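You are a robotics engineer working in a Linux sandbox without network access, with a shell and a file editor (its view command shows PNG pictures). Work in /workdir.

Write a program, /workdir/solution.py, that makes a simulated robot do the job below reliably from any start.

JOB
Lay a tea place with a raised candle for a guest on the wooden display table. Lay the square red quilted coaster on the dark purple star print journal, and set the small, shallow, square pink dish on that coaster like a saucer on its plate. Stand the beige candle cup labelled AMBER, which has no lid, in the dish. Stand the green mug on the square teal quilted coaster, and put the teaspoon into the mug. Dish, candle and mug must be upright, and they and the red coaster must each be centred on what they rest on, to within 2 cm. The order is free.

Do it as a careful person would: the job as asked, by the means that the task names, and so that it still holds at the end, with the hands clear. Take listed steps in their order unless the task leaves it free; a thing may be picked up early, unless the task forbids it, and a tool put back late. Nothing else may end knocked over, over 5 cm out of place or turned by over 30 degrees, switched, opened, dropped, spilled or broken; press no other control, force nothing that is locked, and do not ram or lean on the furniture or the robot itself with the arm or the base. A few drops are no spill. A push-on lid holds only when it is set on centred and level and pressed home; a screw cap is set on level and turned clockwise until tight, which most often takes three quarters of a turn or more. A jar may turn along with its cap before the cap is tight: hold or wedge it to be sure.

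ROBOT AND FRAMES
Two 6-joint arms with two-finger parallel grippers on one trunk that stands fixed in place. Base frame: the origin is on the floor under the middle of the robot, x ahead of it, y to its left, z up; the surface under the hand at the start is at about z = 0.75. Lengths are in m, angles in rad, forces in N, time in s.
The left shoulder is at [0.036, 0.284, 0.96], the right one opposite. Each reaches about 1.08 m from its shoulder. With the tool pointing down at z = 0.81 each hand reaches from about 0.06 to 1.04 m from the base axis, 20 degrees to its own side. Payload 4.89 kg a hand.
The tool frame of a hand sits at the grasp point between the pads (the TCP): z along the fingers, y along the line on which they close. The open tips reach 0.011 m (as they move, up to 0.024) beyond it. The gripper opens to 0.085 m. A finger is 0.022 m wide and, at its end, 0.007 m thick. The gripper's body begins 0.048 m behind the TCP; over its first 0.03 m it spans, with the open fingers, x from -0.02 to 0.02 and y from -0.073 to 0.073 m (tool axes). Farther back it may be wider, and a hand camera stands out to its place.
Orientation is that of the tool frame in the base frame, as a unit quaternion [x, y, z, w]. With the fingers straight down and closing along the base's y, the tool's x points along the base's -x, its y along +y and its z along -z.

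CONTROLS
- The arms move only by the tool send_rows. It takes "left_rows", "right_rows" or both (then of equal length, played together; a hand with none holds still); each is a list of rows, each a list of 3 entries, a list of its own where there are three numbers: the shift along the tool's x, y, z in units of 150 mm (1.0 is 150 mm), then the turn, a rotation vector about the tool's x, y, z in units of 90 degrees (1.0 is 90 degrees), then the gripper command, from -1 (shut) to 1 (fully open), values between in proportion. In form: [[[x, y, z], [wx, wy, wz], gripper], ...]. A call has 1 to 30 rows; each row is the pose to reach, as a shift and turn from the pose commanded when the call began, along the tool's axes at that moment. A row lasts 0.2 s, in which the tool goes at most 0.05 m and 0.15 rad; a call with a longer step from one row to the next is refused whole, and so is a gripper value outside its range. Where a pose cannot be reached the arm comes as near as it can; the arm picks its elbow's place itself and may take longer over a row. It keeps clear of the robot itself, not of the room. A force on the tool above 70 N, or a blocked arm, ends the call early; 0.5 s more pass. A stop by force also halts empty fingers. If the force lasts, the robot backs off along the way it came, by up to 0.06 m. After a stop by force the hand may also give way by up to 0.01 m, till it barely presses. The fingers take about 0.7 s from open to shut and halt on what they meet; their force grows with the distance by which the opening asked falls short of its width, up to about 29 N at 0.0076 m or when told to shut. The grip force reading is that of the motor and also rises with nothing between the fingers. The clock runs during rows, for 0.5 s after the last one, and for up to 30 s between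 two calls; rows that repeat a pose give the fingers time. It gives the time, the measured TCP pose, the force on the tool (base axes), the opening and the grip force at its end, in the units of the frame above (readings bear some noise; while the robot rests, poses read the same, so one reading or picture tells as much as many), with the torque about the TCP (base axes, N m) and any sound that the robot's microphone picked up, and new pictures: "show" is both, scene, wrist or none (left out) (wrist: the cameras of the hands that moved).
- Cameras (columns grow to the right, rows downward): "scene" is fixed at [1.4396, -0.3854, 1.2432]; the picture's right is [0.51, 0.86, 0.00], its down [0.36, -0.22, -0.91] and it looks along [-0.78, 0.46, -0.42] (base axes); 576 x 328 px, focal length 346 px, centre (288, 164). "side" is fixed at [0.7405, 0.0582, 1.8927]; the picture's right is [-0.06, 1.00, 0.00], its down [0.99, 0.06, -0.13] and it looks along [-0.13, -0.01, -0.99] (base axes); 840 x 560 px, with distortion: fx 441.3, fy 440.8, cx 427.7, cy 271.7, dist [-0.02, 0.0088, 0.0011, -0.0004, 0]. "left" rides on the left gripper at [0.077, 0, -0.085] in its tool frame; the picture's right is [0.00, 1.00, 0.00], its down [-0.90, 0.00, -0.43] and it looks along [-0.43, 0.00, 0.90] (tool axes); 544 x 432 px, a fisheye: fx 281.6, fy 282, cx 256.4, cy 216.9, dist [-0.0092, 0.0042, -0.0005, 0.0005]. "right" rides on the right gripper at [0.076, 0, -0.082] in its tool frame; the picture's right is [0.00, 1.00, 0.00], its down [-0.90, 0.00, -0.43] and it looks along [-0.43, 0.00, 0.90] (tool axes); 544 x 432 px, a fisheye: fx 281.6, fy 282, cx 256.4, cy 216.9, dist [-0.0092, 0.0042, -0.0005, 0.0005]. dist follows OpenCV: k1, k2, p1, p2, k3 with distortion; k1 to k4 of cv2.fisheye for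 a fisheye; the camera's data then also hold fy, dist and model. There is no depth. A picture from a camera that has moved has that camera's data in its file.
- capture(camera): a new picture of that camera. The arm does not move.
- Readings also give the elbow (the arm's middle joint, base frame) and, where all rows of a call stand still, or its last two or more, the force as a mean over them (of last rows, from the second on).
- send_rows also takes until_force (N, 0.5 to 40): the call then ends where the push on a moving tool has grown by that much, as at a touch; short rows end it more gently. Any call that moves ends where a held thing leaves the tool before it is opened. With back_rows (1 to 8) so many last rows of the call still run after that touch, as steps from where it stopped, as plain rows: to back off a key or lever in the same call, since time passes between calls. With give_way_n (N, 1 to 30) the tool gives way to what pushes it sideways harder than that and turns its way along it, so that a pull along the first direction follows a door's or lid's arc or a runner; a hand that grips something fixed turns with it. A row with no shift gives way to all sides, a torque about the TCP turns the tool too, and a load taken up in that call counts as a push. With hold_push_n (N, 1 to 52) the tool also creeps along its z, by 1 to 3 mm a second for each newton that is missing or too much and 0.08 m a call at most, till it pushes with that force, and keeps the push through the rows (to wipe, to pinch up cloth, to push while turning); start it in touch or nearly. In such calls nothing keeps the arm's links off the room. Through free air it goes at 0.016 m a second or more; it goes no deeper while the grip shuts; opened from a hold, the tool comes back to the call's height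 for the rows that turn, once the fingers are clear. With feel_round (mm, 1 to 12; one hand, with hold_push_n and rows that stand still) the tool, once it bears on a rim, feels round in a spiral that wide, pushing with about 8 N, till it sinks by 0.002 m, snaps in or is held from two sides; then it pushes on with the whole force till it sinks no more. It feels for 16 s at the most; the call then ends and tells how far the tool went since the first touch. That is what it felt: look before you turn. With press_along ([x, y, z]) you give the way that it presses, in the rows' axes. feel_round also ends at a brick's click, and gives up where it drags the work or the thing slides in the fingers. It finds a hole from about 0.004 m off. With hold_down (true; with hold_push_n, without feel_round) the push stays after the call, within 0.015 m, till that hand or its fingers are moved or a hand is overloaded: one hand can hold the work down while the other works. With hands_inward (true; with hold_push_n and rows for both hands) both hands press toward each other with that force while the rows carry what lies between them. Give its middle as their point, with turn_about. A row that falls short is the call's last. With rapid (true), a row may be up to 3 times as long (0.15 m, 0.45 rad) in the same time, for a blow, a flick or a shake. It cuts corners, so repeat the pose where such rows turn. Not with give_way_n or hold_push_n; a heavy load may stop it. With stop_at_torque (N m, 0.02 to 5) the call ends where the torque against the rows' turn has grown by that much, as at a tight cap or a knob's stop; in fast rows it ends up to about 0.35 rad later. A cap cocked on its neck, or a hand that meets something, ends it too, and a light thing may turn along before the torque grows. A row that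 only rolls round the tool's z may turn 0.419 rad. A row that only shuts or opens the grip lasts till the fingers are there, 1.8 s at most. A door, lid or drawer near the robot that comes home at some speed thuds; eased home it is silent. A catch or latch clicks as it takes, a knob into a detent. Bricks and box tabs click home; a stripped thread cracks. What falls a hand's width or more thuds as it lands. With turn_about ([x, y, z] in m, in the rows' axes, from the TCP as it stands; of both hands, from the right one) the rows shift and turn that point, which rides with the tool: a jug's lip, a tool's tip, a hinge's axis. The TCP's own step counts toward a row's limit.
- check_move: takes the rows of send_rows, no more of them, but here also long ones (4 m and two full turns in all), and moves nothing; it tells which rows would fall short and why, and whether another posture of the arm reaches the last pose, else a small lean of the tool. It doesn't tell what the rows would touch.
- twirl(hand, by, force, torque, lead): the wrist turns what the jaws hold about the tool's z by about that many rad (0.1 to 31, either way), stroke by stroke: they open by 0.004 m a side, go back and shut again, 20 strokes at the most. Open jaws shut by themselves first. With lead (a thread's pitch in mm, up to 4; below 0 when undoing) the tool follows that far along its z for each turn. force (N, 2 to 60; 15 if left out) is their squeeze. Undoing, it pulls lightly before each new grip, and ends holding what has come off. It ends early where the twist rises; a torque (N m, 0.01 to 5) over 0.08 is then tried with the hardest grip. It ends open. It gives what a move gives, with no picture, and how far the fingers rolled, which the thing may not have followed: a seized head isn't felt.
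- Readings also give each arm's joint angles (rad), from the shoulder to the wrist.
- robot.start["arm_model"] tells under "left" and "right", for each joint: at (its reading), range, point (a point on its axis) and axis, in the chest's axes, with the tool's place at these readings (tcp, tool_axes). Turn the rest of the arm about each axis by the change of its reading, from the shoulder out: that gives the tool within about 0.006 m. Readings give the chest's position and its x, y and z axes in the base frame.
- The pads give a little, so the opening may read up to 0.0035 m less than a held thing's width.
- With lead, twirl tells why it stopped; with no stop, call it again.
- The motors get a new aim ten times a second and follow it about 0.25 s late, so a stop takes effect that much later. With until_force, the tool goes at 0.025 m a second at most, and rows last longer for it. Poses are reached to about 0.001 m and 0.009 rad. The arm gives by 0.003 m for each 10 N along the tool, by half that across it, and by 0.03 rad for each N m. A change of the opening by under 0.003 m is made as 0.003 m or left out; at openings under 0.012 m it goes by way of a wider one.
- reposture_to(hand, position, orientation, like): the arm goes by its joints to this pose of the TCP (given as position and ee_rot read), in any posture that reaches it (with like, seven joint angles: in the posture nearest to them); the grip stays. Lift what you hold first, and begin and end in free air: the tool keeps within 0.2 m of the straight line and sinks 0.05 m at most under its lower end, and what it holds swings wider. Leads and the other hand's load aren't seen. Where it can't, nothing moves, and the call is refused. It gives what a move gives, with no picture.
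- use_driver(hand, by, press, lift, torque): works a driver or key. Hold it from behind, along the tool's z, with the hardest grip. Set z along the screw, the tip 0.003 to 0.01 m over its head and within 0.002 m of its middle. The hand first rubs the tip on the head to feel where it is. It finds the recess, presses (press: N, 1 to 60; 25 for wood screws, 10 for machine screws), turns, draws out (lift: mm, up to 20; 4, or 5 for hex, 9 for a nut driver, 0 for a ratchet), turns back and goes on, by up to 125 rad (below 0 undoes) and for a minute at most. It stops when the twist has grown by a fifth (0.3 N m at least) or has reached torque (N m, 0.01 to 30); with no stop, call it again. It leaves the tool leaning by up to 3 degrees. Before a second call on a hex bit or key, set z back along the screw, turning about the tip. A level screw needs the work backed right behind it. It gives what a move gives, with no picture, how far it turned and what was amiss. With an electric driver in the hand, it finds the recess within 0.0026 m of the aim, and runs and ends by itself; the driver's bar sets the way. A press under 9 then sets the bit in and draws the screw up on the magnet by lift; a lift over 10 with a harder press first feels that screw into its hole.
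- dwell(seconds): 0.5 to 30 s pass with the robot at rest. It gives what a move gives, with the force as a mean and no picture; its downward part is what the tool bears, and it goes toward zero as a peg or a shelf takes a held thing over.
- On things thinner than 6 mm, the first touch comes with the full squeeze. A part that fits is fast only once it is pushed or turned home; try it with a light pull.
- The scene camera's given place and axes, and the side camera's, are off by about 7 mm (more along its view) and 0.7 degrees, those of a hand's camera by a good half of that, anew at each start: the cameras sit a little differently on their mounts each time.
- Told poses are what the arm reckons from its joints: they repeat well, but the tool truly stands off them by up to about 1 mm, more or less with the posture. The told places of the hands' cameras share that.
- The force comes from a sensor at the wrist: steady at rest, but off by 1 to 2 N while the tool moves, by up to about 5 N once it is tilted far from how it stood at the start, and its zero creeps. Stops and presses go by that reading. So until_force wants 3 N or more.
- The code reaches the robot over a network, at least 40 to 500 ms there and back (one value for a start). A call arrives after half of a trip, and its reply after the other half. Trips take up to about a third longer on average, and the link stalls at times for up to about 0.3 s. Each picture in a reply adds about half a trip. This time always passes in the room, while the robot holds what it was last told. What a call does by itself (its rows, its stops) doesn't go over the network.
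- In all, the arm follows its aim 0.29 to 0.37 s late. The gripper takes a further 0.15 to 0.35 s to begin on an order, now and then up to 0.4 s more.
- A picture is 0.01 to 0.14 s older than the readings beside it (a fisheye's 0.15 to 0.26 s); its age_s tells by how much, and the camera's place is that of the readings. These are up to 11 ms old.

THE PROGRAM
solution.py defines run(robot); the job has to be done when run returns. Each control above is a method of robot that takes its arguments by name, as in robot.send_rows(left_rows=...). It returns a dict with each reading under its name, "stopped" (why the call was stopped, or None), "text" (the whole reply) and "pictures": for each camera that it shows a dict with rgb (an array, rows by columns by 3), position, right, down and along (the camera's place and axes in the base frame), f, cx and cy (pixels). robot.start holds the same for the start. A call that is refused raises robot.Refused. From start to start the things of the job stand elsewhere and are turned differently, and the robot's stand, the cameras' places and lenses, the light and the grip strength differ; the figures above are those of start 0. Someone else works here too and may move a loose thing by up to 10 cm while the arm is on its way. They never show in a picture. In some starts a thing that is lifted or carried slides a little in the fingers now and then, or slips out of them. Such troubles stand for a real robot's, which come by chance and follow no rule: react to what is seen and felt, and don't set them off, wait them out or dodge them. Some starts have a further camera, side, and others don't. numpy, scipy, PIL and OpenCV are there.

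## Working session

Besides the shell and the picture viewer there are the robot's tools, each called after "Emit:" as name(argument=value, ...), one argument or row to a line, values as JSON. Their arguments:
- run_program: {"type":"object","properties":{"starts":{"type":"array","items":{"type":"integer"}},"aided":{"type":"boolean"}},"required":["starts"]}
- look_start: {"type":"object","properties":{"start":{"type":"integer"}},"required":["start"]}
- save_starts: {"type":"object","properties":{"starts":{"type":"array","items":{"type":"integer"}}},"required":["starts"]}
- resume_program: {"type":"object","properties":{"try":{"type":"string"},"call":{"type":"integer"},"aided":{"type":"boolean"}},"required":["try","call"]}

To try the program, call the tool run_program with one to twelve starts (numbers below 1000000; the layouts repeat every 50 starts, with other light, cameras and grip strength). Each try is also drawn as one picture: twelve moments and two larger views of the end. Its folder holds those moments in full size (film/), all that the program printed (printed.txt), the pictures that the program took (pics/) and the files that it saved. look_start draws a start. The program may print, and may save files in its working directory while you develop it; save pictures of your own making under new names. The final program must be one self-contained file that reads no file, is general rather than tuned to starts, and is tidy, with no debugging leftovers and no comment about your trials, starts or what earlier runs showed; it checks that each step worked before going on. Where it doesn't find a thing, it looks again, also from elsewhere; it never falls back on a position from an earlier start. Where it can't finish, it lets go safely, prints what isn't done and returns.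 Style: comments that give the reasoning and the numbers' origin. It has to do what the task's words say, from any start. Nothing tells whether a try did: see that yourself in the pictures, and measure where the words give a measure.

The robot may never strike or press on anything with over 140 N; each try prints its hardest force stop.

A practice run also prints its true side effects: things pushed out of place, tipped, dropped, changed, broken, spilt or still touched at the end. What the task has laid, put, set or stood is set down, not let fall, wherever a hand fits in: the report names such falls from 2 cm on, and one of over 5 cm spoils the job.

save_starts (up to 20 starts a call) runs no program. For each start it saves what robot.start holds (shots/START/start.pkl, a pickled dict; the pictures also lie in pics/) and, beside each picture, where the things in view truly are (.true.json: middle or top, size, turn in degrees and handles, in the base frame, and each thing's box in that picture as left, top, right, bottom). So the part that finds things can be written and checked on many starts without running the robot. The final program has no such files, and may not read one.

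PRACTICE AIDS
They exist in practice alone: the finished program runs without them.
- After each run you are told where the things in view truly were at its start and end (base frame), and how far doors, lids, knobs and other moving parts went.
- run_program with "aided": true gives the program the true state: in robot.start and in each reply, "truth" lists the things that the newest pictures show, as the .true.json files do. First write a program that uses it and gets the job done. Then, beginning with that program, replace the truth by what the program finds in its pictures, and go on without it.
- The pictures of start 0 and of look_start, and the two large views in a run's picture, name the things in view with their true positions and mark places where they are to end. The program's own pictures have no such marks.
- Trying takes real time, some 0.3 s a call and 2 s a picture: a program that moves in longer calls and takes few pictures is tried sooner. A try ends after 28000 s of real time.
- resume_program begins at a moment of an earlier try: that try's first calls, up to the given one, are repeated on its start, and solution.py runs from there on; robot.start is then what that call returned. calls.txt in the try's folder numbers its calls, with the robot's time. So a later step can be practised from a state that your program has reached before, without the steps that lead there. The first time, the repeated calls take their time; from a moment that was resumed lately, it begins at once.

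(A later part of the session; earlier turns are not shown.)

```bash
cd /workdir; cat src/b_view.py; cat dev/aided.py dev/recs.py dev/brief.py dev/build.py dev/offl.py dev/feas.py dev/ed.py; cat solution.py
```

```text
# ---------------------------------------------------------------- pictures

# Each material's tint (see View._tint) as middles and spreads, read from pictures of it.
COLOURS = {
    "wood": [((0.0, 0.0, -0.2), (0.13, 0.16, 0.9))],
    "red": [((0.68, 0.39, -0.25), (0.33, 0.2, 0.6))],
    "teal": [((-0.92, 0.24, -0.25), (0.3, 0.16, 0.55))],
    "purple": [((-0.18, 0.8, -0.42), (0.16, 0.24, 0.45))],
    "pink": [((-0.15, 0.36, 0.52), (0.12, 0.12, 0.35)), ((-0.05, 0.36, 0.15), (0.12, 0.12, 0.4))],
    "beige": [((-0.22, 0.17, 0.4), (0.11, 0.11, 0.45)), ((-0.15, 0.07, 0.05), (0.08, 0.1, 0.4))],
    "green": [((-0.88, -0.33, -0.75), (0.4, 0.28, 0.8))],
    "steel": [((-0.32, 0.3, 0.0), (0.16, 0.17, 1.6))],
}
COLOURS["glaze"] = COLOURS["steel"] + COLOURS["green"]  # the mug's white inside and its rim
COLOURS["book"] = COLOURS["steel"] + COLOURS["purple"]  # the journal's pages and spine


class View:
    """One picture of a hand's fisheye camera."""

    def __init__(self, hand, picture, tool, opening, robot_balls, mounts):
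        self.hand, self.tool, self.opening = hand, tool, opening
        self.robot_balls, self.mounts = robot_balls, mounts
        self.rgb = cv2.GaussianBlur(np.asarray(picture["rgb"], np.float32), (0, 0), 0.6)
        axes = np.stack([picture["right"], picture["down"], picture["along"]], -1)
        self.told = pose(picture["position"], Rotation.from_matrix(axes).as_matrix())
        self.focal = np.array([picture["f"], picture["fy"]])
        self.centre = np.array([picture["cx"], picture["cy"]])
        self.bend = np.append(np.asarray(picture["dist"])[::-1], 1.0)
        self.mask_robot()
        self.tint, self.likes = self._tint(), {}

    @property
    def frame(self):
        """The camera's pose, with the error of its mount taken out."""
        return self.told @ self.mounts[self.hand]

    def pixels(self, local):
        side = np.maximum(np.hypot(local[..., 0], local[..., 1]), 1e-9)
        angle = np.arctan2(side, local[..., 2])
        return self.centre + self.focal * local[..., :2] * (angle * np.polyval(self.bend, angle ** 2) / side)[..., None]

    def project(self, points):
        frame = self.frame
        return self.pixels((points - frame[:3, 3]) @ frame[:3, :3])

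    def local_rays(self, pixels):
        flat = (pixels - self.centre) / self.focal
        bent = np.linalg.norm(flat, axis=-1, keepdims=True)
        angle = bent
        for _ in range(4):
            angle = bent / np.polyval(self.bend, angle ** 2)
        return np.concatenate([unit(flat) * np.sin(angle), np.cos(angle)], -1)

    def mask_robot(self):
        """Mark the pixels that show the room: inside the lens's circle and not on the robot."""
        mask = np.zeros(self.rgb.shape[:2], np.uint8)
        cv2.circle(mask, tuple(int(c) for c in self.centre), int(1.04 * self.focal[0]), 1, -1)
        to_camera = inverse(self.frame) @ self.tool
        tip, half = fingertip(self.opening), self.opening / 2
        # Cross sections (half width in x, y from and to, z) along a finger, its links and the palm.
        parts = (((0.011, half + 0.001, half + 0.01, tip), (0.011, half + 0.001, half + 0.018, tip - 0.04)),
                 ((0.017, half + 0.002, half + 0.028, tip - 0.045), (0.02, 0.014, 0.072, -0.08)),
                 ((0.02, -0.01, 0.022, -0.054), (0.038, -0.01, 0.035, -0.088)))
        for side, part in itertools.product((-1, 1), parts):
            corners = np.array([(x, side * y, z) for w, y0, y1, z in part for x in (-w, w) for y in (y0, y1)])
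            halfway = (corners[:, None] + corners).reshape(-1, 3) / 2  # the fisheye bends straight edges
            cv2.fillConvexPoly(mask, cv2.convexHull(np.int32(self.pixels(apply(to_camera, halfway)))), 0)
        local = apply(inverse(self.frame), self.robot_balls[:, :3])
        for spot, middle, radius in zip(self.pixels(local), local, self.robot_balls[:, 3]):
            if middle[2] > 0:
                size = 1.3 * self.focal[0] * np.arcsin(min(1.0, radius / np.linalg.norm(middle)))
                cv2.circle(mask, (int(spot[0]), int(spot[1])), int(size), 0, -1)
        self.valid = cv2.erode(mask, np.ones((5, 5), np.uint8), borderValue=0)

    def _tint(self):
        """Per pixel log(red / green), log(blue / green) and log brightness, less those of the wood.

        Measuring against the table takes out each picture's exposure and colour cast.
        """
        log = np.log(self.rgb + 8)
        tint = np.stack([log[..., 0] - log[..., 1], log[..., 2] - log[..., 1], log.mean(-1)], -1)
        wood = np.float32([0.38, -0.41, 4.72])  # the table's usual look, to begin with
        values, valid = self.from_above(Patch((0.3, -0.6), (1.05, 0.5), 0.005), TABLE_Z, tint)
        values = values[valid]
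        for spread in (0.14, 0.08):
            like = values[np.abs(values - wood)[:, :2].max(-1) < spread]
            if len(like) > 150:
                wood = np.median(like, 0)
        return tint - wood

    def like(self, colour):
        """From 0 to 1 per pixel, how well it fits one of COLOURS."""
        if colour not in self.likes:
            off = [((self.tint - np.float32(middle)) ** 2) @ np.float32(spread) ** -2 for middle, spread in COLOURS[colour]]
            self.likes[colour] = 1 / (1 + np.min(off, 0) ** 2)
        return self.likes[colour]

    def sample(self, pixels, image=None, how=cv2.INTER_LINEAR):
        """The image (by default the colours) at pixels (a, b, 2), and where that is valid."""
        pixels = np.ascontiguousarray(pixels, np.float32)
        values = cv2.remap(self.rgb if image is None else image, pixels, None, how)
        return values, cv2.remap(self.valid, pixels, None, cv2.INTER_NEAREST) > 0

    def at(self, points, image, how=cv2.INTER_LINEAR):
        """The image where a list of points appears, and where that is valid."""
        pixels = np.zeros((-(-len(points) // 1000) * 1000 + 1000, 2))  # remap wants a modest 2D table
        pixels[:len(points)] = self.project(points)
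        values, valid = self.sample(pixels.reshape(-1, 1000, 2), image, how)
        return values.reshape((-1,) + image.shape[2:])[:len(points)], valid.ravel()[:len(points)]

    def from_above(self, patch, height, image=None):
        """The picture laid out flat on a level patch."""
        return self.sample(self.project(patch.points(height)), image)


class Patch:
    """A level grid of square cells: rows run along x, columns along y."""

    def __init__(self, low, high, cell):
        self.low, self.cell = np.asarray(low, float)[:2], cell
        self.shape = tuple(np.round((np.asarray(high)[:2] - self.low) / cell).astype(int) + 1)

    def points(self, height):
        rows, columns = np.indices(self.shape, np.float32)
        return np.stack([self.low[0] + rows * self.cell, self.low[1] + columns * self.cell,
                         np.full(self.shape, height, np.float32)], -1)

    def place(self, index):
        return self.low + np.asarray(index) * self.cell


# All that the hands can reach of the table, with a margin.
AREA_LOW, AREA_HIGH = (0.18, -0.62), (1.2, 0.66)


def grey(rgb):
    return np.uint8(np.clip(rgb @ np.float32([0.4, 0.4, 0.2]), 0, 255))


def calibrate(views, mounts):
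    """Find how the two hand cameras truly sit on their mounts, and store that in mounts.

    They are told to about 4 mm and 0.4 degrees, but the candle has only 2 mm of play in the dish.
    The arms' poses are good, so the mounts are shifted and turned until the rays to each spot
    that was seen twice meet. Returns how many such pairs agree.
    """
    patch = Patch((0.2, -0.55), (1.1, 0.6), 0.00125)
    sift = cv2.SIFT_create(nfeatures=700, contrastThreshold=0.02)
    seen = []
    for view in views:
        # Laid flat on the table, the pictures look alike from every side.
        flat, valid = view.from_above(patch, TABLE_Z + 0.008)
        near = np.linalg.norm(patch.points(TABLE_Z) - view.frame[:3, 3], axis=-1) < 0.65
        keys, looks = sift.detectAndCompute(grey(flat), cv2.erode(np.uint8(valid & near), np.ones((11, 11))))
        if len(keys) < 5:
            continue
        # SIFT's doubled first octave sets its points off by a quarter of a pixel.
        spots = patch.place(np.array([k.pt[::-1] for k in keys]) - 0.25)
        spots = np.column_stack([spots, np.full(len(spots), TABLE_Z + 0.008)])
        seen.append((view, unit((spots - view.frame[:3, 3]) @ view.frame[:3, :3]), looks, spots))
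    pairs = []
    for (i, a), (j, b) in itertools.combinations(enumerate(seen), 2):
        for best, second in cv2.BFMatcher().knnMatch(a[2], b[2], k=2):
            m, n = best.queryIdx, best.trainIdx
            if best.distance < 0.7 * second.distance and np.linalg.norm(a[3][m] - b[3][n]) < 0.06:
                pairs.append((i, j, *a[1][m], *b[1][n]))
    if len(pairs) < 50:
        return 0
    pairs = np.array(pairs)
    first, second = pairs[:, 0].astype(int), pairs[:, 1].astype(int)
    told = np.array([s[0].told for s in seen])
    which = np.array([HANDS.index(s[0].hand) for s in seen])
    scale = np.tile([0.004] * 3 + [0.007] * 3, 2)

    def corrections(guess):
        guess = (guess * scale).reshape(2, 6)
        return pose(guess[:, :3], turn(guess[:, 3:]))

    def gaps(guess):
        frames = told @ corrections(guess)[which]
        a = np.einsum("nij,nj->ni", frames[first, :3, :3], pairs[:, 2:5])
        b = np.einsum("nij,nj->ni", frames[second, :3, :3], pairs[:, 5:8])
        return (unit(np.cross(a, b)) * (frames[second, :3, 3] - frames[first, :3, 3])).sum(-1)

    # Close neighbours match in great numbers but tell little, so every pair of views counts alike.
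    _, group, counts = np.unique(pairs[:, :2], axis=0, return_inverse=True, return_counts=True)
    weight = np.sqrt(np.minimum(1.0, 15.0 / counts[group.ravel()]))
    guess = np.zeros(12)
    for noise in (0.004, 0.0015, 0.0007):
        def misfit(g, noise=noise):
            gap = gaps(g) / noise
            return np.concatenate([weight * np.sign(gap) * np.sqrt(np.log1p(gap ** 2)), g])
        guess = optimize.least_squares(misfit, guess).x
    mounts.update(zip(HANDS, corrections(guess)))
    for view in views:
        view.mask_robot()
    return int((np.abs(gaps(guess)) < 0.001).sum())


def stereo_points(a, b):
    """Points on the surfaces that two views from side by side both show."""
    line = b.frame[:3, 3] - a.frame[:3, 3]
    x = unit(line)
    y = unit(np.cross(a.frame[:3, 2], x))
    z = np.cross(x, y)
    # Each row is one plane through both cameras, each column an angle within it, so a spot
    # keeps its row. The angular pitch is that of the fisheye's own pixels.
    pitch, reach = 1 / 280.0, 96
    swing, nod = np.meshgrid(np.arange(-300 - reach, 300) * pitch, np.arange(-220, 200) * pitch)
    rays = np.sin(swing)[..., None] * x + np.cos(swing)[..., None] * (
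        np.sin(nod)[..., None] * y + np.cos(nod)[..., None] * z)
    (first, valid), (second, valid2) = [v.sample(v.pixels(rays @ v.frame[:3, :3])) for v in (a, b)]
    matcher = cv2.StereoSGBM_create(0, reach, 5, P1=500, P2=3000, disp12MaxDiff=1, preFilterCap=31,
                                    uniquenessRatio=12, speckleWindowSize=150, speckleRange=1,
                                    mode=cv2.STEREO_SGBM_MODE_HH)
    shift = matcher.compute(np.uint8(first), np.uint8(second)) / 16.0
    rows, columns = np.nonzero(valid & (shift > 8))
    shift = shift[rows, columns]
    good = valid2[rows, np.clip(np.round(columns - shift).astype(int), 0, None)]
    rows, columns, apart = rows[good], columns[good], shift[good] * pitch
    distance = np.linalg.norm(line) * np.cos(swing[rows, columns] - apart) / np.sin(apart)
    return a.frame[:3, 3] + rays[rows, columns] * distance[:, None]
import sys,pickle,time,traceback,builtins
from common import true_frames,NAMES
import sol
from sol import *
PER={'red':90,'teal':90,'journal':180,'dish':90,'spoon':360,'mug':360,'candle':1e-6}
def mm(v): return '['+' '.join('%.1f'%x for x in np.atleast_1d(v)*1000)+']'
class Logged(Job):
    """Logs only; the truth (if any) is never used for control."""
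    def __init__(s,robot):
        super().__init__(robot); s.rec=[]; s.T={}; s.f=open('log.txt','w'); s.tag='survey'; s.fresh=set()
        s.upd(robot.start); s.log('start')
    def upd(s,r):
        s.fresh={t['name'] for t in r.get('truth',[])}
        for t in r.get('truth',[]):
            if t['name'] in NAMES.values(): s.T[t['name']]=t
    def log(s,*a): builtins.print('%.0f'%s.reading['time'],*a,file=s.f,flush=True)
    def err(s,name,frame=None):
        frame=s.things.get(name) if frame is None else frame
        if frame is None: return name+' LOST'
        if NAMES[name] not in s.T: return name+' ?'
        t=true_frames(s.T)[name]; tilt=s.T[NAMES[name]].get('tilt',0)
        return '%s%s%s%s'%(name,mm((t-frame)[:3,3]),' yaw%.0f'%np.degrees(wrap(yaw_of(t)-yaw_of(frame),np.radians(PER[name]))) if name!='candle' else '',' tilt%d'%tilt if tilt>1 else '')
    def view(s,h):
        links=s.balls(h)[len(hand_balls(OPEN)):][:Arm.LONG_LINK_BALLS]
        r=s.robot.capture(camera=h); s.upd(r)
        a=(h,r["pictures"][h],s.tool(h),s.opening(h),np.concatenate([links,s.balls(OTHER[h])]))
        s.rec.append(dict(tag=s.tag,time=s.reading['time'],args=a,truth=dict(s.T),seen=list(s.fresh),things=dict(s.things)))
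        return View(*a,s.mounts)
    def send(s,rows,*a,**k):
        st=super().send(rows,*a,**k)
        if st and 'until_force' not in k or (st and 'left the tool' in st): s.log('STOP',st[:110])
        return st
    def survey(s):
        s.tag='survey'; super().survey(); s.log('SURVEY',*[s.err(n) for n in s.things],'unsure',list(s.unsure))
    def inspect(s,name):
        s.tag='inspect '+name; n=len(s.rec); super().inspect(name); s.log('INSPECT',s.err(name),'views',len(s.rec)-n)
    def watch(s,views,skip=None):
        old=dict(s.things); fits,moved=super().watch(views,skip); s.fits=fits
        for n in moved: s.log('MOVED',n,mm((s.things[n]-old[n])[:3,3]),'m%.2f'%fits[n].match,'now',s.err(n))
        if s.T:
            T=true_frames(s.T)
            for n in s.things:
                if n!=skip and n in T and NAMES[n] in s.fresh and apart(T[n],s.things[n])>0.008 and not leans(s.things[n]): s.log('STALE',s.err(n),'m%.2f b%.1f'%(fits[n].match,1000*fits[n].blur))
        return fits,moved
    def follow(s,name,hands):
        s.tag='look %s'%name; ok=super().follow(name,hands)
        if name: s.log('follow',s.err(name),'m%.2f b%.1f'%(s.fits[name].match,1000*s.fits[name].blur),'' if ok else 'NOT OK')
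        return ok
    def approach(s,p):
        h=list(p.holds)[0]; T=s.things[p.name]@p.holds[h]
        s.log('PLAN',p.name,'on',p.support,'%s g%.0f t%.0f%s w%.0f'%('+'.join(p.holds),p.gap*1000,np.degrees(np.arccos(min(1,-T[2,2]))),'f' if T[2,0]>0.01 else '',p.width*1000))
        super().approach(p)
    def lower(s,*a,**k):
        t=super().lower(*a,**k); s.log('lower',None if t is None else mm(t)); return t
    def check_width(s,p):
        try: super().check_width(p)
        except Trouble: s.log('WIDTH',mm(s.width(p))); raise
    def check_seat(s,p,view):
        e=s.held_frame(p); f=fit(p.name,e,[view],s.things,0.003,True); head='seat %s m%.2f d%.1f'%(s.err(p.name,e),f.match,1000*moved_by(p.name,f.frame,e))
        try: slid=super().check_seat(p,view)
        except Trouble: s.log(head,'BAD SEAT'); raise
        s.log(head,*(('SLID now',s.err(p.name)) if slid else ())); return slid
    def review(s,p,arrived):
        s.tag='held '+p.name; r=super().review(p,arrived)
        if not SHAPES[p.name].vessel and NAMES[p.name] in s.T:
            t=s.T[NAMES[p.name]]; f=s.things[p.name]
            s.log('held',p.name,mm(np.array(t['centre'])-(f@[0,0,SHAPES[p.name].height/2,1])[:3]),'tilt',t.get('tilt',0),'%.0f'%np.degrees(np.arccos(min(1,f[2,2]))),'w'+mm(s.width(p)))
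        if arrived and p.support: s.log('support',s.err(p.support),'m%.2f b%.1f'%(s.fits[p.support].match,1000*s.fits[p.support].blur))
        return r
    def put_aside(s,p): s.log('ASIDE'); super().put_aside(p)
    def make_room(s,n): s.log('MAKE ROOM'); super().make_room(n)
def run(robot):
    j=Logged(robot); sol.print=lambda *a:(j.log('TROUBLE',*a),builtins.print(*a))
    try:
        j.work(); j.log('END left',j.left(),'failures',j.failures); print('left',j.left(),'t',round(j.reading['time']))
    except Exception: traceback.print_exc(); j.log('CRASH',traceback.format_exc())
    finally: pickle.dump(dict(start=robot.start,rec=j.rec,mounts=j.mounts),open('rec.pkl','wb'))
import pickle,glob,os,sys
from common import *
import sol
from sol import *
def runs(pat='01[0-9]_*'):
    return sorted(os.path.dirname(f).split('/')[-1] for p in pat.split() for f in glob.glob(f'/workdir/runs/{p}/rec.pkl'))
def load_rec(run):
    R=pickle.load(open(f'/workdir/runs/{run}/rec.pkl','rb'))
    for r in R['rec']:
        r['view']=View(*r['args'],R['mounts']); r['true']=true_frames(r['truth'])
    return R
def survey_pairs(V):
    """pairs of a survey's views, in the order they were taken"""
    out=[]; last={}
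    for v in V:
        if v.hand in last: out.append((last.pop(v.hand),v))
        else: last[v.hand]=v
    return out
import sys,glob,re
# brief.py RUN [start [t0 t1]]
def nums(l): return [abs(float(x)) for g in re.findall(r'\[([^\]]*)\]',l) for x in re.findall(r'-?\d+\.\d+',g)]
def m(l):
    x=re.search(r' m(\d\.\d+)',l); return float(x.group(1)) if x else 1
for d in sorted(glob.glob(f'/workdir/runs/{int(sys.argv[1]):03d}_*'),key=lambda d:int(d.split('start')[1])):
    if len(sys.argv)>2 and d.split('start')[1] not in sys.argv[2].split(','): continue
    print('==',d.split('/')[-1]); out=[]
    for l in open(d+'/log.txt'):
        l=l.strip(); w=l.split()
        if not w or not w[0].isdigit(): out.append(l); continue
        if len(sys.argv)>3:
            if not float(sys.argv[3])<=float(w[0])<=float(sys.argv[4]): continue
        else:
            n=max(nums(l),default=0)
            if w[1]=='start': continue
            if w[1] in('follow','support') and n<2.6 and m(l)>0.6 and 'NOT' not in l: continue
            if w[1]=='seat' and n<2.6 and m(l)>0.6 and 'SLID' not in l and 'BAD' not in l: continue
            if w[1]=='held' and max(nums(l.split(' tilt')[0]))<5: continue
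            if w[1]=='lower' and n<2.5 and 'None' not in l: continue
            if w[1]=='INSPECT' and 'LOST' not in l and (n<2.6 or 'spoon' in l and 'tilt6' in l) and 'views 2' in l: continue
            if w[1]=='SURVEY': l=' '.join([w[0],'SURVEY']+[x for x in re.findall(r'[a-z]+\[[^\]]*\](?: yaw-?\d+)?',l) if max(nums(x))>2.5 and not('spoon' in x and max(nums(x))>50)]+[l[l.index('unsure'):]])
        out.append(l.replace(' 0.0]',']').replace(' -0.0]',']').replace(' yaw0','').replace(' yaw-0',''))
    print(' | '.join(out))
import glob
src=''.join(open(f).read() for f in sorted(glob.glob('/workdir/src/*.py')))
open('/workdir/dev/sol.py','w').write(src)
from recs import *
import time
class Fake:
    class Refused(Exception): pass
    def __init__(s,start): s.start=start
def rig_of(run):
    cache=f'/workdir/dev/cache_{run}.pkl'
    if not os.path.exists(cache):
        R=load_rec(run); S=[r for r in R['rec'] if r['tag']=='survey']; V=[r['view'] for r in S]
        st={k:v for k,v in R['start'].items() if k!='pictures'}
        pickle.dump((st,clutter_points(survey_pairs(V)),S[-1]['true']),open(cache,'wb'))
    st,cloud,T=pickle.load(open(cache,'rb'))
    r=Rig(Fake(st)); r.reading=dict(st); r.world.things.update(T); r.world.map_clutter(cloud)
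    for h in HANDS: place(r,h,PARK[h])
    return r
def place(r,h,T): r.reading[h+'_position']=T[:3,3].copy(); r.reading[h+'_ee_rot']=Rotation.from_matrix(T[:3,:3]).as_quat()
def desc(w,p):
    if p is None: return 'NONE'
    h=list(p.holds)[0]; T=w.things[p.name]@p.holds[h]
    return '%s g%2.0f t%2.0f%s az%d w%2.0f'%(h[0] if len(p.holds)==1 else 'b',p.gap*1000,np.degrees(np.arccos(min(1,-T[2,2]))),'f' if T[2,0]>0.01 else ' ',np.degrees(np.arctan2(T[1,2],T[0,2])),(p.width or p.opening)*1000)
from offl import *
cloud,T0=pickle.load(open('cloud_014_start12.pkl','rb'))
for sh,f in solids(T0): cloud=cloud[sh.distance(f,cloud[:,:3])>0.03]
TR=truth(12)
def offset(T):
    return np.median([np.array(T[k]['centre'])-TR[k]['centre'] for k in T if k in TR and k not in NAMES.values() and 'centre' in T[k] and 'card' not in k] or [np.zeros(3)],0)*[1,1,0]
def world(n):
    s=load(n); T=truth(n); off=offset(T)
    w=World({h:Arm(h,s) for h in HANDS}); Q=cloud+np.append(off,0)
    w.map_clutter(Q[(Q[:,:2]>AREA_LOW).all(-1)&(Q[:,:2]<AREA_HIGH).all(-1)]); w.things.update(true_frames(T))
    w.top=Delaunay([f[:2,3] for f in w.things.values()],qhull_options='QJ'); return w
def short(w,p): return desc(w,p).split(' az')[0]+(' w' if p and p.name=='dish' and p.width<0.01 else '')
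if __name__=='__main__':
  for n in map(int,sys.argv[1:]):
    w=world(n); rnd=np.random.default_rng(0); out=[]; t=time.time()
    sp=SHAPES['spoon'].plan_distance(apply(inverse(w.things['spoon']),w.things['teal'][None,:3,3]))[0]
    for name in SUPPORT:
        p=plan_move(w,name,goals_for(name,w.things),rnd,0.001); x=''
        if name=='red' and (p is None or p.gap<0.01):
            s=plan_slide(w); x='(%s>%s)'%('%.0f'%(p.gap*1000) if p else '-',np.round((s.goal-w.things['red'])[:2,3]*100).astype(int) if s else None)
            if s: w.things['red']=s.goal; p=plan_move(w,name,goals_for(name,w.things),rnd,0.001)
        out.append('%s%s %s'%(name[0].upper(),x,short(w,p)))
        w.things[name]=p.goal if p else goals_for(name,w.things)[0][0]
    print('%2d'%n,'|'.join(out),'sp%.0f'%(sp*100),flush=True)
def sub(p,*pairs):
    p='/workdir/src/'+p; s=open(p).read()
    for a,b in pairs:
        assert s.count(a)==1,(p,a,s.count(a)); s=s.replace(a,b)
    open(p,'w').write(s)
import sys
sys.path.insert(0,'/workdir/dev')
from aided import run
```

```bash
cd /workdir/dev; python3 brief.py 14 3,12,27 | cut -c1-3500
```

```text
== 014_start3
92 SURVEY unsure ['candle', 'dish'] | 138 PLAN red on None left g18 t0 w70 | 170 MOVED red [0.1 -14.5] m0.89 now red[1.0 0.8] | 170 follow red[1.0 0.8] m0.89 b0.4 NOT OK | 170 PLAN red on journal left+right g2 t0 w162 | 198 lower [5.6] | 203 TROUBLE red coaster: the fingers did not come down beside it | 218 PLAN mug on teal left g29 t0 w78 | 234 MOVED mug [81.3 -49.2] m0.83 now mug[0.1 1.4] yaw-19 | 234 follow mug[0.1 1.4] yaw-19 m0.83 b0.4 NOT OK | 234 TROUBLE mug: something has been moved | 251 PLAN red on None left g18 t0 w70 | 284 MOVED red [1.7 -12.0] m0.90 now red[1.5 -0.2] | 284 follow red[1.5 -0.2] m0.90 b0.4 NOT OK | 284 PLAN red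 on journal left+right g5 t0 w162 | 347 support journal[2.1] m0.52 b0.5 | 399 INSPECT red LOST views 4 | 399 PLAN mug on teal right g29 t0 w78 | 423 lower None | 438 seat mug[-0.4 -0.4 -8.9] tilt2 m0.65 d5.8 SLID now mug[-0.3 -0.2 -1.0] tilt2 | 457 PLAN spoon on mug right g28 t35f w8 | 501 STOP stopped in row 9 (right hand): the held thing left the tool; the commanded pose is now the measured one | 501 ASIDE | 501 WIDTH [0.0] | 506 follow spoon[-8.9 3.6 -163.4] yaw-33 tilt122 m0.00 binf | 506 TROUBLE teaspoon: stopped in row 9 (right hand): the held thing left the tool | 539 INSPECT spoon LOST views 4 | 639 SURVEY unsure ['candle', 'dish', 'journal', 'spoon'] | 791 INSPECT spoon LOST views 8 | 791 PLAN dish on red right g11 t15 w80 | 816 lower None | 838 MOVED journal [5.8 3.3] m0.61 now journal[-4.5 -2.3] yaw-3 | 843 MOVED journal [-6.6 -2.8] m0.89 now journal[2.1 0.5] | 875 PLAN candle on dish left g13 t40 w68 | 899 lower None | 905 seat candle[1.7 0.2 -0.6] m0.33 d3.0 BAD SEAT | 905 ASIDE | 919 TROUBLE candle: it has slid too far in the fingers | 924 PLAN candle on dish left g14 t40 w68 | 948 lower None | 956 seat candle[1.8 0.3 -0.3] m0.30 d1.3 BAD SEAT | 956 ASIDE | 972 TROUBLE candle: it has slid too far in the fingers | 977 PLAN candle on dish left g13 t40f w68 | 1004 lower None | 1009 STOP stopped in row 8 (left hand): the held thing left the tool; the commanded pose is now the measured one | 1009 ASIDE | 1009 WIDTH [56.7] | 1014 MOVED candle [26.2 -14.4 -40.5] m0.99 now candle[1.6 1.3] | 1014 follow candle[1.6 1.3] m0.99 b0.2 NOT OK | 1014 TROUBLE candle: stopped in row 8 (left hand): the held thing left the tool | 1026 PLAN candle on dish left g17 t48f w68 | 1052 lower None | 1058 seat candle[1.5 1.9 -0.5] m0.57 d4.0 SLID now candle[1.3 1.8 7.2] | 1061 seat candle[1.3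 1.5 8.0] m0.64 d0.9 | 1065 seat candle[0.6 1.8 7.0] m0.65 d1.5 | 1068 seat candle[0.7 1.5 7.2] m0.66 d1.5 | 1072 seat candle[0.4 0.9 7.0] m0.67 d1.2 | 1075 seat candle[0.7 1.9 7.6] m0.68 d1.8 | 1077 seat candle[0.3 1.7 8.3] m0.67 d1.8 | 1080 seat candle[-0.1 2.2 7.3] m0.75 d4.2 SLID now candle[-0.6 1.9 3.6] | 1083 seat candle[0.0 1.6 3.5] m0.75 d2.3 | 1086 seat candle[-0.7 0.6 3.7] m0.69 d0.5 | 1088 seat candle[-0.9 1.0 3.5] m0.71 d0.9 | 1099 support dish[1.7 -0.6] m0.55 b0.8 | 1106 lower [-3.5] | 1221 SURVEY journal[2.8 0.8] unsure ['spoon'] | 1316 INSPECT spoon LOST views 8 | 1419 SURVEY journal[2.8 0.1] unsure ['spoon'] | 1526 INSPECT spoon LOST views 8 | 1630 SURVEY unsure ['spoon'] | 1728 INSPECT spoon LOST views 8 | 1734 END left ['spoon'] failures {'red': 1, 'mug': 1, 'dish': 0, 'candle': 3, 'spoon': 1}
== 014_start12
99 SURVEY unsure ['candle'] | 136 INSPECT candle[-2.0 -3.0] views 2 | 136 PLAN red on journal left+right g23 t0 w162 | 206 support journal[0.9 -1.9] m0.53 b0.6 | 220 PLAN mug on teal left g28 t0 w78 | 242 STALE mug[-89.5 6.6] yaw1 m0.07 b0.2 | 242 follow mug[-89.5 6.6] yaw1 m0.07 b0.2 NOT OK | 242 TROUBLE mug: something has been moved | 266 INSPECT mug[0.8 -1.4] yaw1 views 3 | 266 PLAN dish on red right g10 t0 w80 | 294 lower None | 343 TROUBLE candle: there is no room to handle it | 343 PLAN mug on teal left g28 t0 w78 | 368 lower None | 399 PLAN spoon on mug left g25 t0 w8 | 455 MOVED mug [-4.0 -10.1] m0.75 now mug[4.1 10.2] yaw-4 | 455 STALE mug[4.1 10.2] yaw-4 m0.75 b1.2 | 458 STALE mug[4.1 10.2] yaw-4 m0.71 b1.2 | 460 STALE mug[4.1 10.2] yaw-4 m0.50 b0.6 | 463 MOVED mug [8.6 9.4] m0.68 now mug[-4.5 0.8] yaw-1 | 479 MOVED teal [89.4 46.6] m0.86 now teal[-90.5 -47.8] yaw30 | 479 MOVED mug [-4.3 -1.0 -2.2] m0.60 now mug[-0.2 1.7 2.2] yaw51 | 479 STALE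 teal[-90.5 -47.8] yaw30 m0.86 b1.7 | 483 STALE teal[-90.5 -47.8] yaw30 m0.92 b20.0 | 485 STALE teal[-90.5 -47.8] yaw30 m0.88 b20.0 | 488 STALE teal[-90.5 -47.8] yaw30 m0.77 b20.0 | 492 STALE teal[-90.5 -47.8] yaw30 m0.00 binf | 494 STALE teal[-90.5 -47.8] yaw30 m0.00 binf | 499 STALE teal[-90.5 -47.8] yaw30 m0.00 binf | 502 STALE teal[-90.5 -47.8] yaw30 m0.00 binf | 505 STALE teal[-90.5 -47.8] yaw30 m0.00 binf | 508 STALE teal[-90.5 -47.8] yaw30 m0.00 binf | 512 MOVED teal [-89.3 -47.1] m0.78 now teal[-1.2 -0.7] yaw1 | 512 MOVED mug [-0.8 3.2 2.2] m0.85 now mug[0.6 -1.5] yaw-162 | 532 STOP stopped in row 11 (left hand): the held thing left the tool; the commanded pose is now the measured one | 532 ASIDE | 532 WIDTH [0.0] | 537 follow spoon[59.8 5.3 -104.5] yaw-37 tilt5 m0.00 binf | 537 TROUBLE teaspoon: stopped in row 11 (left hand): the held thing left the tool | 570 MOVED spoon [59.7 6.2 -97.5] m0.95 now spoon[0.2 -0.9 -7.0] yaw1 tilt5 | 584 INSPECT spoon[0.1 -0.6 -7.0] yaw1 tilt5 views 2 | 584 MAKE ROOM | 584 TROUBLE candle: there is no room to handle it | 584 MAKE ROOM | 584 TROUBLE teaspoon: there is no room to handle it | 584 MAKE ROOM | 584 TROUBLE candle: there is no room to handle it | 584 MAKE ROOM | 584 TROUBLE teaspoon: there is no room to handle it | 584 MAKE ROOM | 584 TROUBLE candle: there is no room to handle it | 686 SURVEY spoon[-0.4 -0.7 -7.0] yaw1 candle[-2.0 -3.0] unsure ['candle'] | 727 INSPECT candle[-2.1 -3.3] views 2 | 727 MAKE ROOM | 727 TROUBLE teaspoon: there is no room to handle it | 830 SURVEY spoon[0.1 -1.1 -7.0] yaw2 candle[-2.1 -3.3] unsure ['candle'] | 868 INSPECT candle[-3.0 -1.7] views 2 | 868 MAKE ROOM | 868 TROUBLE candle: there is no room to handle it | 868 MAKE ROOM | 868 TROUBLE teaspoon: there is no room to handle it | 868 MAKE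 ROOM | 868 TROUBLE candle: there is no room to handle it | 868 MAKE ROOM | 868 TROUBLE teaspoon: there is no room to handle it | 868 MAKE ROOM | 868 TROUBLE candle: there is no room to handle it | 868 MAKE ROOM | 868 TROUBLE teaspoon: there is no room to handle it | 868 MAKE ROOM | 868 TROUBLE candle: there is no room to handle it | 980 SURVEY spoon[0.0 0.1 -7.0] candle[-3.0 -1.7] unsure ['candle'] | 1042 INSPECT candle LOST views 2 | 1042 MAKE ROOM | 1042 TROUBLE teaspoon: there is no room to handle it | 1140 SURVEY spoon[0.3 -0.0 -7.0] unsure ['candle'] | 1140 INSPECT candle LOST views 0 | 1140 MAKE ROOM | 1140 TROUBLE teaspoon: there is no room to handle it | 1140 MAKE ROOM | 1140 TROUBLE teaspoon: there is no room to h
== 014_start27
98 SURVEY unsure ['candle', 'dish'] | 143 PLAN red on journal left+right g24 t0 w162 | 236 PLAN mug on teal right g29 t0 w78 | 265 lower None | 280 seat mug[-0.2 -0.3 -0.3] yaw-3 m0.60 d1.1 | 306 PLAN dish on red right g13 t30 w4 | 331 lower None | 368 PLAN candle on dish left g-5 t61 w68 | 388 STOP stopped in row 17 (left hand): the arm was blocked; the commanded pose is now the measured one | 388 TROUBLE candle: stopped in row 17 (left hand): the arm was blocked | 388 PLAN spoon on mug left g31 t35f w8 | 465 lower None | 470 follow spoon[-2.9 -0.2 -64.0] yaw3 tilt63 m0.00 binf | 480 PLAN candle on dish left g-5 t67 w68 | 508 lower None | 515 seat candle[0.5 -1.0 -0.4] m0.22 d2.2 BAD SEAT | 515 ASIDE | 530 TROUBLE candle: it has slid too far in the fingers | 565 INSPECT candle[-1.7 -2.1] views 4 | 565 PLAN candle on dish left g-5 t67 w68 | 592 lower None | 598 seat candle[0.4 0.2] m0.22 d2.3 BAD SEAT | 598 ASIDE | 612 TROUBLE candle: it has slid too far in the fingers | 646 INSPECT candle[-1.2 -1.4] views 4 | 646 PLAN candle on dish left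 g-6 t61 w68 | 673 lower None | 678 seat candle[-0.2 -1.0 -0.2] m0.36 d1.9 BAD SEAT | 678 ASIDE | 692 TROUBLE candle: it has slid too far in the fingers | 805 SURVEY unsure ['candle', 'spoon'] | 911 INSPECT candle[-1.9 -1.8] views 8 | 958 INSPECT spoon LOST views 4 | 958 PLAN candle on dish left g0 t48 w68 | 983 lower None | 989 seat candle[0.3 0.3 -0.3] m0.21 d2.1 BAD SEAT | 989 ASIDE | 1004 TROUBLE candle: it has slid too far in the fingers | 1037 INSPECT candle[-1.3 -1.7] views 4 | 1037 PLAN candle on dish left g3 t48 w68 | 1066 lower None | 1074 seat candle[0.2 -1.6 -0.3] m0.22 d1.3 BAD SEAT | 1074 ASIDE | 1090 TROUBLE candle: it has slid too far in the fingers | 1123 INSPECT candle[-1.4 -1.6] views 4 | 1123 PLAN candle on dish left g3 t48 w68 | 1150 lower None | 1156 seat candle[0.3 0.2 0.2] m0.24 d1.4 BAD SEAT | 1156 ASIDE | 1170 TROUBLE candle: it has slid too far in the fingers | 1203 INSPECT candle[-1.5 -2.3] views 4 | 1203 PLAN candle on dish left g3 t48 w68 | 1233 lower None | 1239 seat candle[0.1 -0.9 0.7] m0.20 d1.9 BAD SEAT | 1239 ASIDE | 1254 TROUBLE candle: it has slid too far in the fingers | 1365 SURVEY unsure ['candle', 'spoon'] | 1465 INSPECT candle[-1.1 -1.3] views 8 | 1478 PLAN candle on dish left g25 t48 w68 | 1504 lower None | 1510 seat candle[-0.4 -0.7 -0.7] m0.24 d0.8 BAD SEAT | 1510 ASIDE | 1523 TROUBLE candle: it has slid too far in the fingers | 1556 INSPECT candle[-1.6 -1.9] views 4 | 1556 PLAN candle on dish left g21 t48 w68 | 1582 lower None | 1589 seat candle[0.3 -0.3 0.1] m0.18 d1.1 BAD SEAT | 1589 ASIDE | 1604 TROUBLE candle: it has slid too far in the fingers | 1636 INSPECT candle[-1.2 -1.8] views 4 | 1636 PLAN candle on dish left g25 t48 w68 | 1665 lower None | 1670 seat candle[1.0 -0.3 -0.5] m0.24 d1.5 BAD SEAT | 1670 ASIDE | 1683 TROUBLE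 candle: it has slid too far in the fingers | 1716 INSPECT candle[-1.2 -2.0] views 4 | 1716 PLAN candle on dish left g21 t55 w68 | 1745 lower None | 1752 seat candle[1.1 -0.4 -0.1] m0.25 d1.5 BAD SEAT | 1752 ASIDE | 1767 TROUBLE candle: it has slid too far in the fingers | 1876 SURVEY unsure ['candle', 'spoon'] | 1876 TROUBLE the right hand has no clear way | 1876 TROUBLE the right hand has no clear way | 1876 END left ['candle'] failures {'red': 0, 'mug': 0, 'dish': 0, 'candle': 12, 'spoon': 0}
```

```bash
cd /workdir/runs; ls 014_start3 014_start3/film; ls; grep -n -i spoon 014_start3/log.txt | head -40; sed -n 1,12p 014_start3/calls.txt
```

```text
014_start3:
calls.txt
film.png
log.txt
printed.txt
solution.py
003_start3
004_start14
005_start8
006_start0
006_start19
006_start27
006_start8
007_start27
007_start34
008_start1
008_start3
009_start3
010_start0
010_start12
010_start21
010_start27
010_start3
010_start36
011_start27
012_start27
013_start27
014_start0
014_start12
014_start21
014_start27
014_start3
014_start36
015_start27
2:92 SURVEY mug[1.0 0.2 0.0] yaw-3 journal[2.1 -0.0 0.0] yaw0 teal[0.7 0.3 0.0] yaw0 red[1.1 0.3 0.0] yaw-1 spoon[-1.5 0.0 0.0] yaw-3 unsure ['candle', 'dish']
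52:457 PLAN spoon on mug right g28 t35f w8
53:472 follow spoon[0.1 1.5 0.0] yaw-1 m0.92 b0.6 
55:485 held spoon [-0.0 1.6 1.2] tilt 0 0 w[8.7]
56:489 held spoon [-0.2 0.8 1.4] tilt 23 23 w[8.7]
57:493 held spoon [0.4 -0.4 1.6] tilt 51 50 w[8.7]
58:495 held spoon [0.3 0.4 2.1] tilt 53 53 w[8.7]
59:498 held spoon [-0.3 -0.2 2.1] tilt 56 56 w[8.7]
63:506 follow spoon[-8.9 3.6 -163.4] yaw-33 tilt122 m0.00 binf 
64:506 TROUBLE teaspoon: stopped in row 9 (right hand): the held thing left the tool
65:539 INSPECT spoon LOST views 4
66:639 SURVEY mug[1.1 0.9 0.0] yaw0 journal[2.1 -0.0 0.0] yaw0 teal[1.2 0.0 0.0] yaw0 dish[0.5 -1.3 0.0] yaw-0 candle[1.6 0.5 0.0] red[1.9 0.4 0.0] yaw-1 unsure ['candle', 'dish', 'journal', 'spoon']
70:791 INSPECT spoon LOST views 8
138:1221 SURVEY mug[1.2 0.8 0.0] yaw0 journal[2.8 0.8 0.0] yaw0 teal[1.3 -0.1 0.0] yaw-0 dish[1.9 0.2 0.0] yaw0 candle[1.6 0.6 0.0] red[2.1 0.2 0.0] yaw-1 unsure ['spoon']
139:1316 INSPECT spoon LOST views 8
140:1419 SURVEY mug[1.1 0.9 0.0] yaw0 journal[2.8 0.1 0.0] yaw-0 teal[1.6 -0.8 0.0] yaw0 dish[2.1 0.4 0.0] yaw-0 candle[1.5 0.6 0.0] red[2.2 0.1 0.0] yaw-1 unsure ['spoon']
141:1526 INSPECT spoon LOST views 8
142:1630 SURVEY mug[1.0 0.9 0.0] yaw1 journal[2.1 -0.3 0.0] yaw0 teal[1.0 0.1 0.0] yaw0 dish[1.6 0.4 0.0] yaw0 candle[1.6 0.9 0.0] red[1.6 0.5 0.0] yaw-1 unsure ['spoon']
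143:1728 INSPECT spoon LOST views 8
144:1734 END left ['spoon'] failures {'red': 1, 'mug': 1, 'dish': 0, 'candle': 3, 'spoon': 1}
1 2.0 s send_rows
2 2.4 s capture
3 3.0 s capture
4 5.1 s send_rows
5 5.4 s capture
6 6.0 s capture
7 9.8 s send_rows
8 10.2 s capture
9 10.7 s capture
10 12.9 s send_rows
11 13.2 s capture
12 13.8 s capturels: cannot access '014_start3/film': No such file or directory
```

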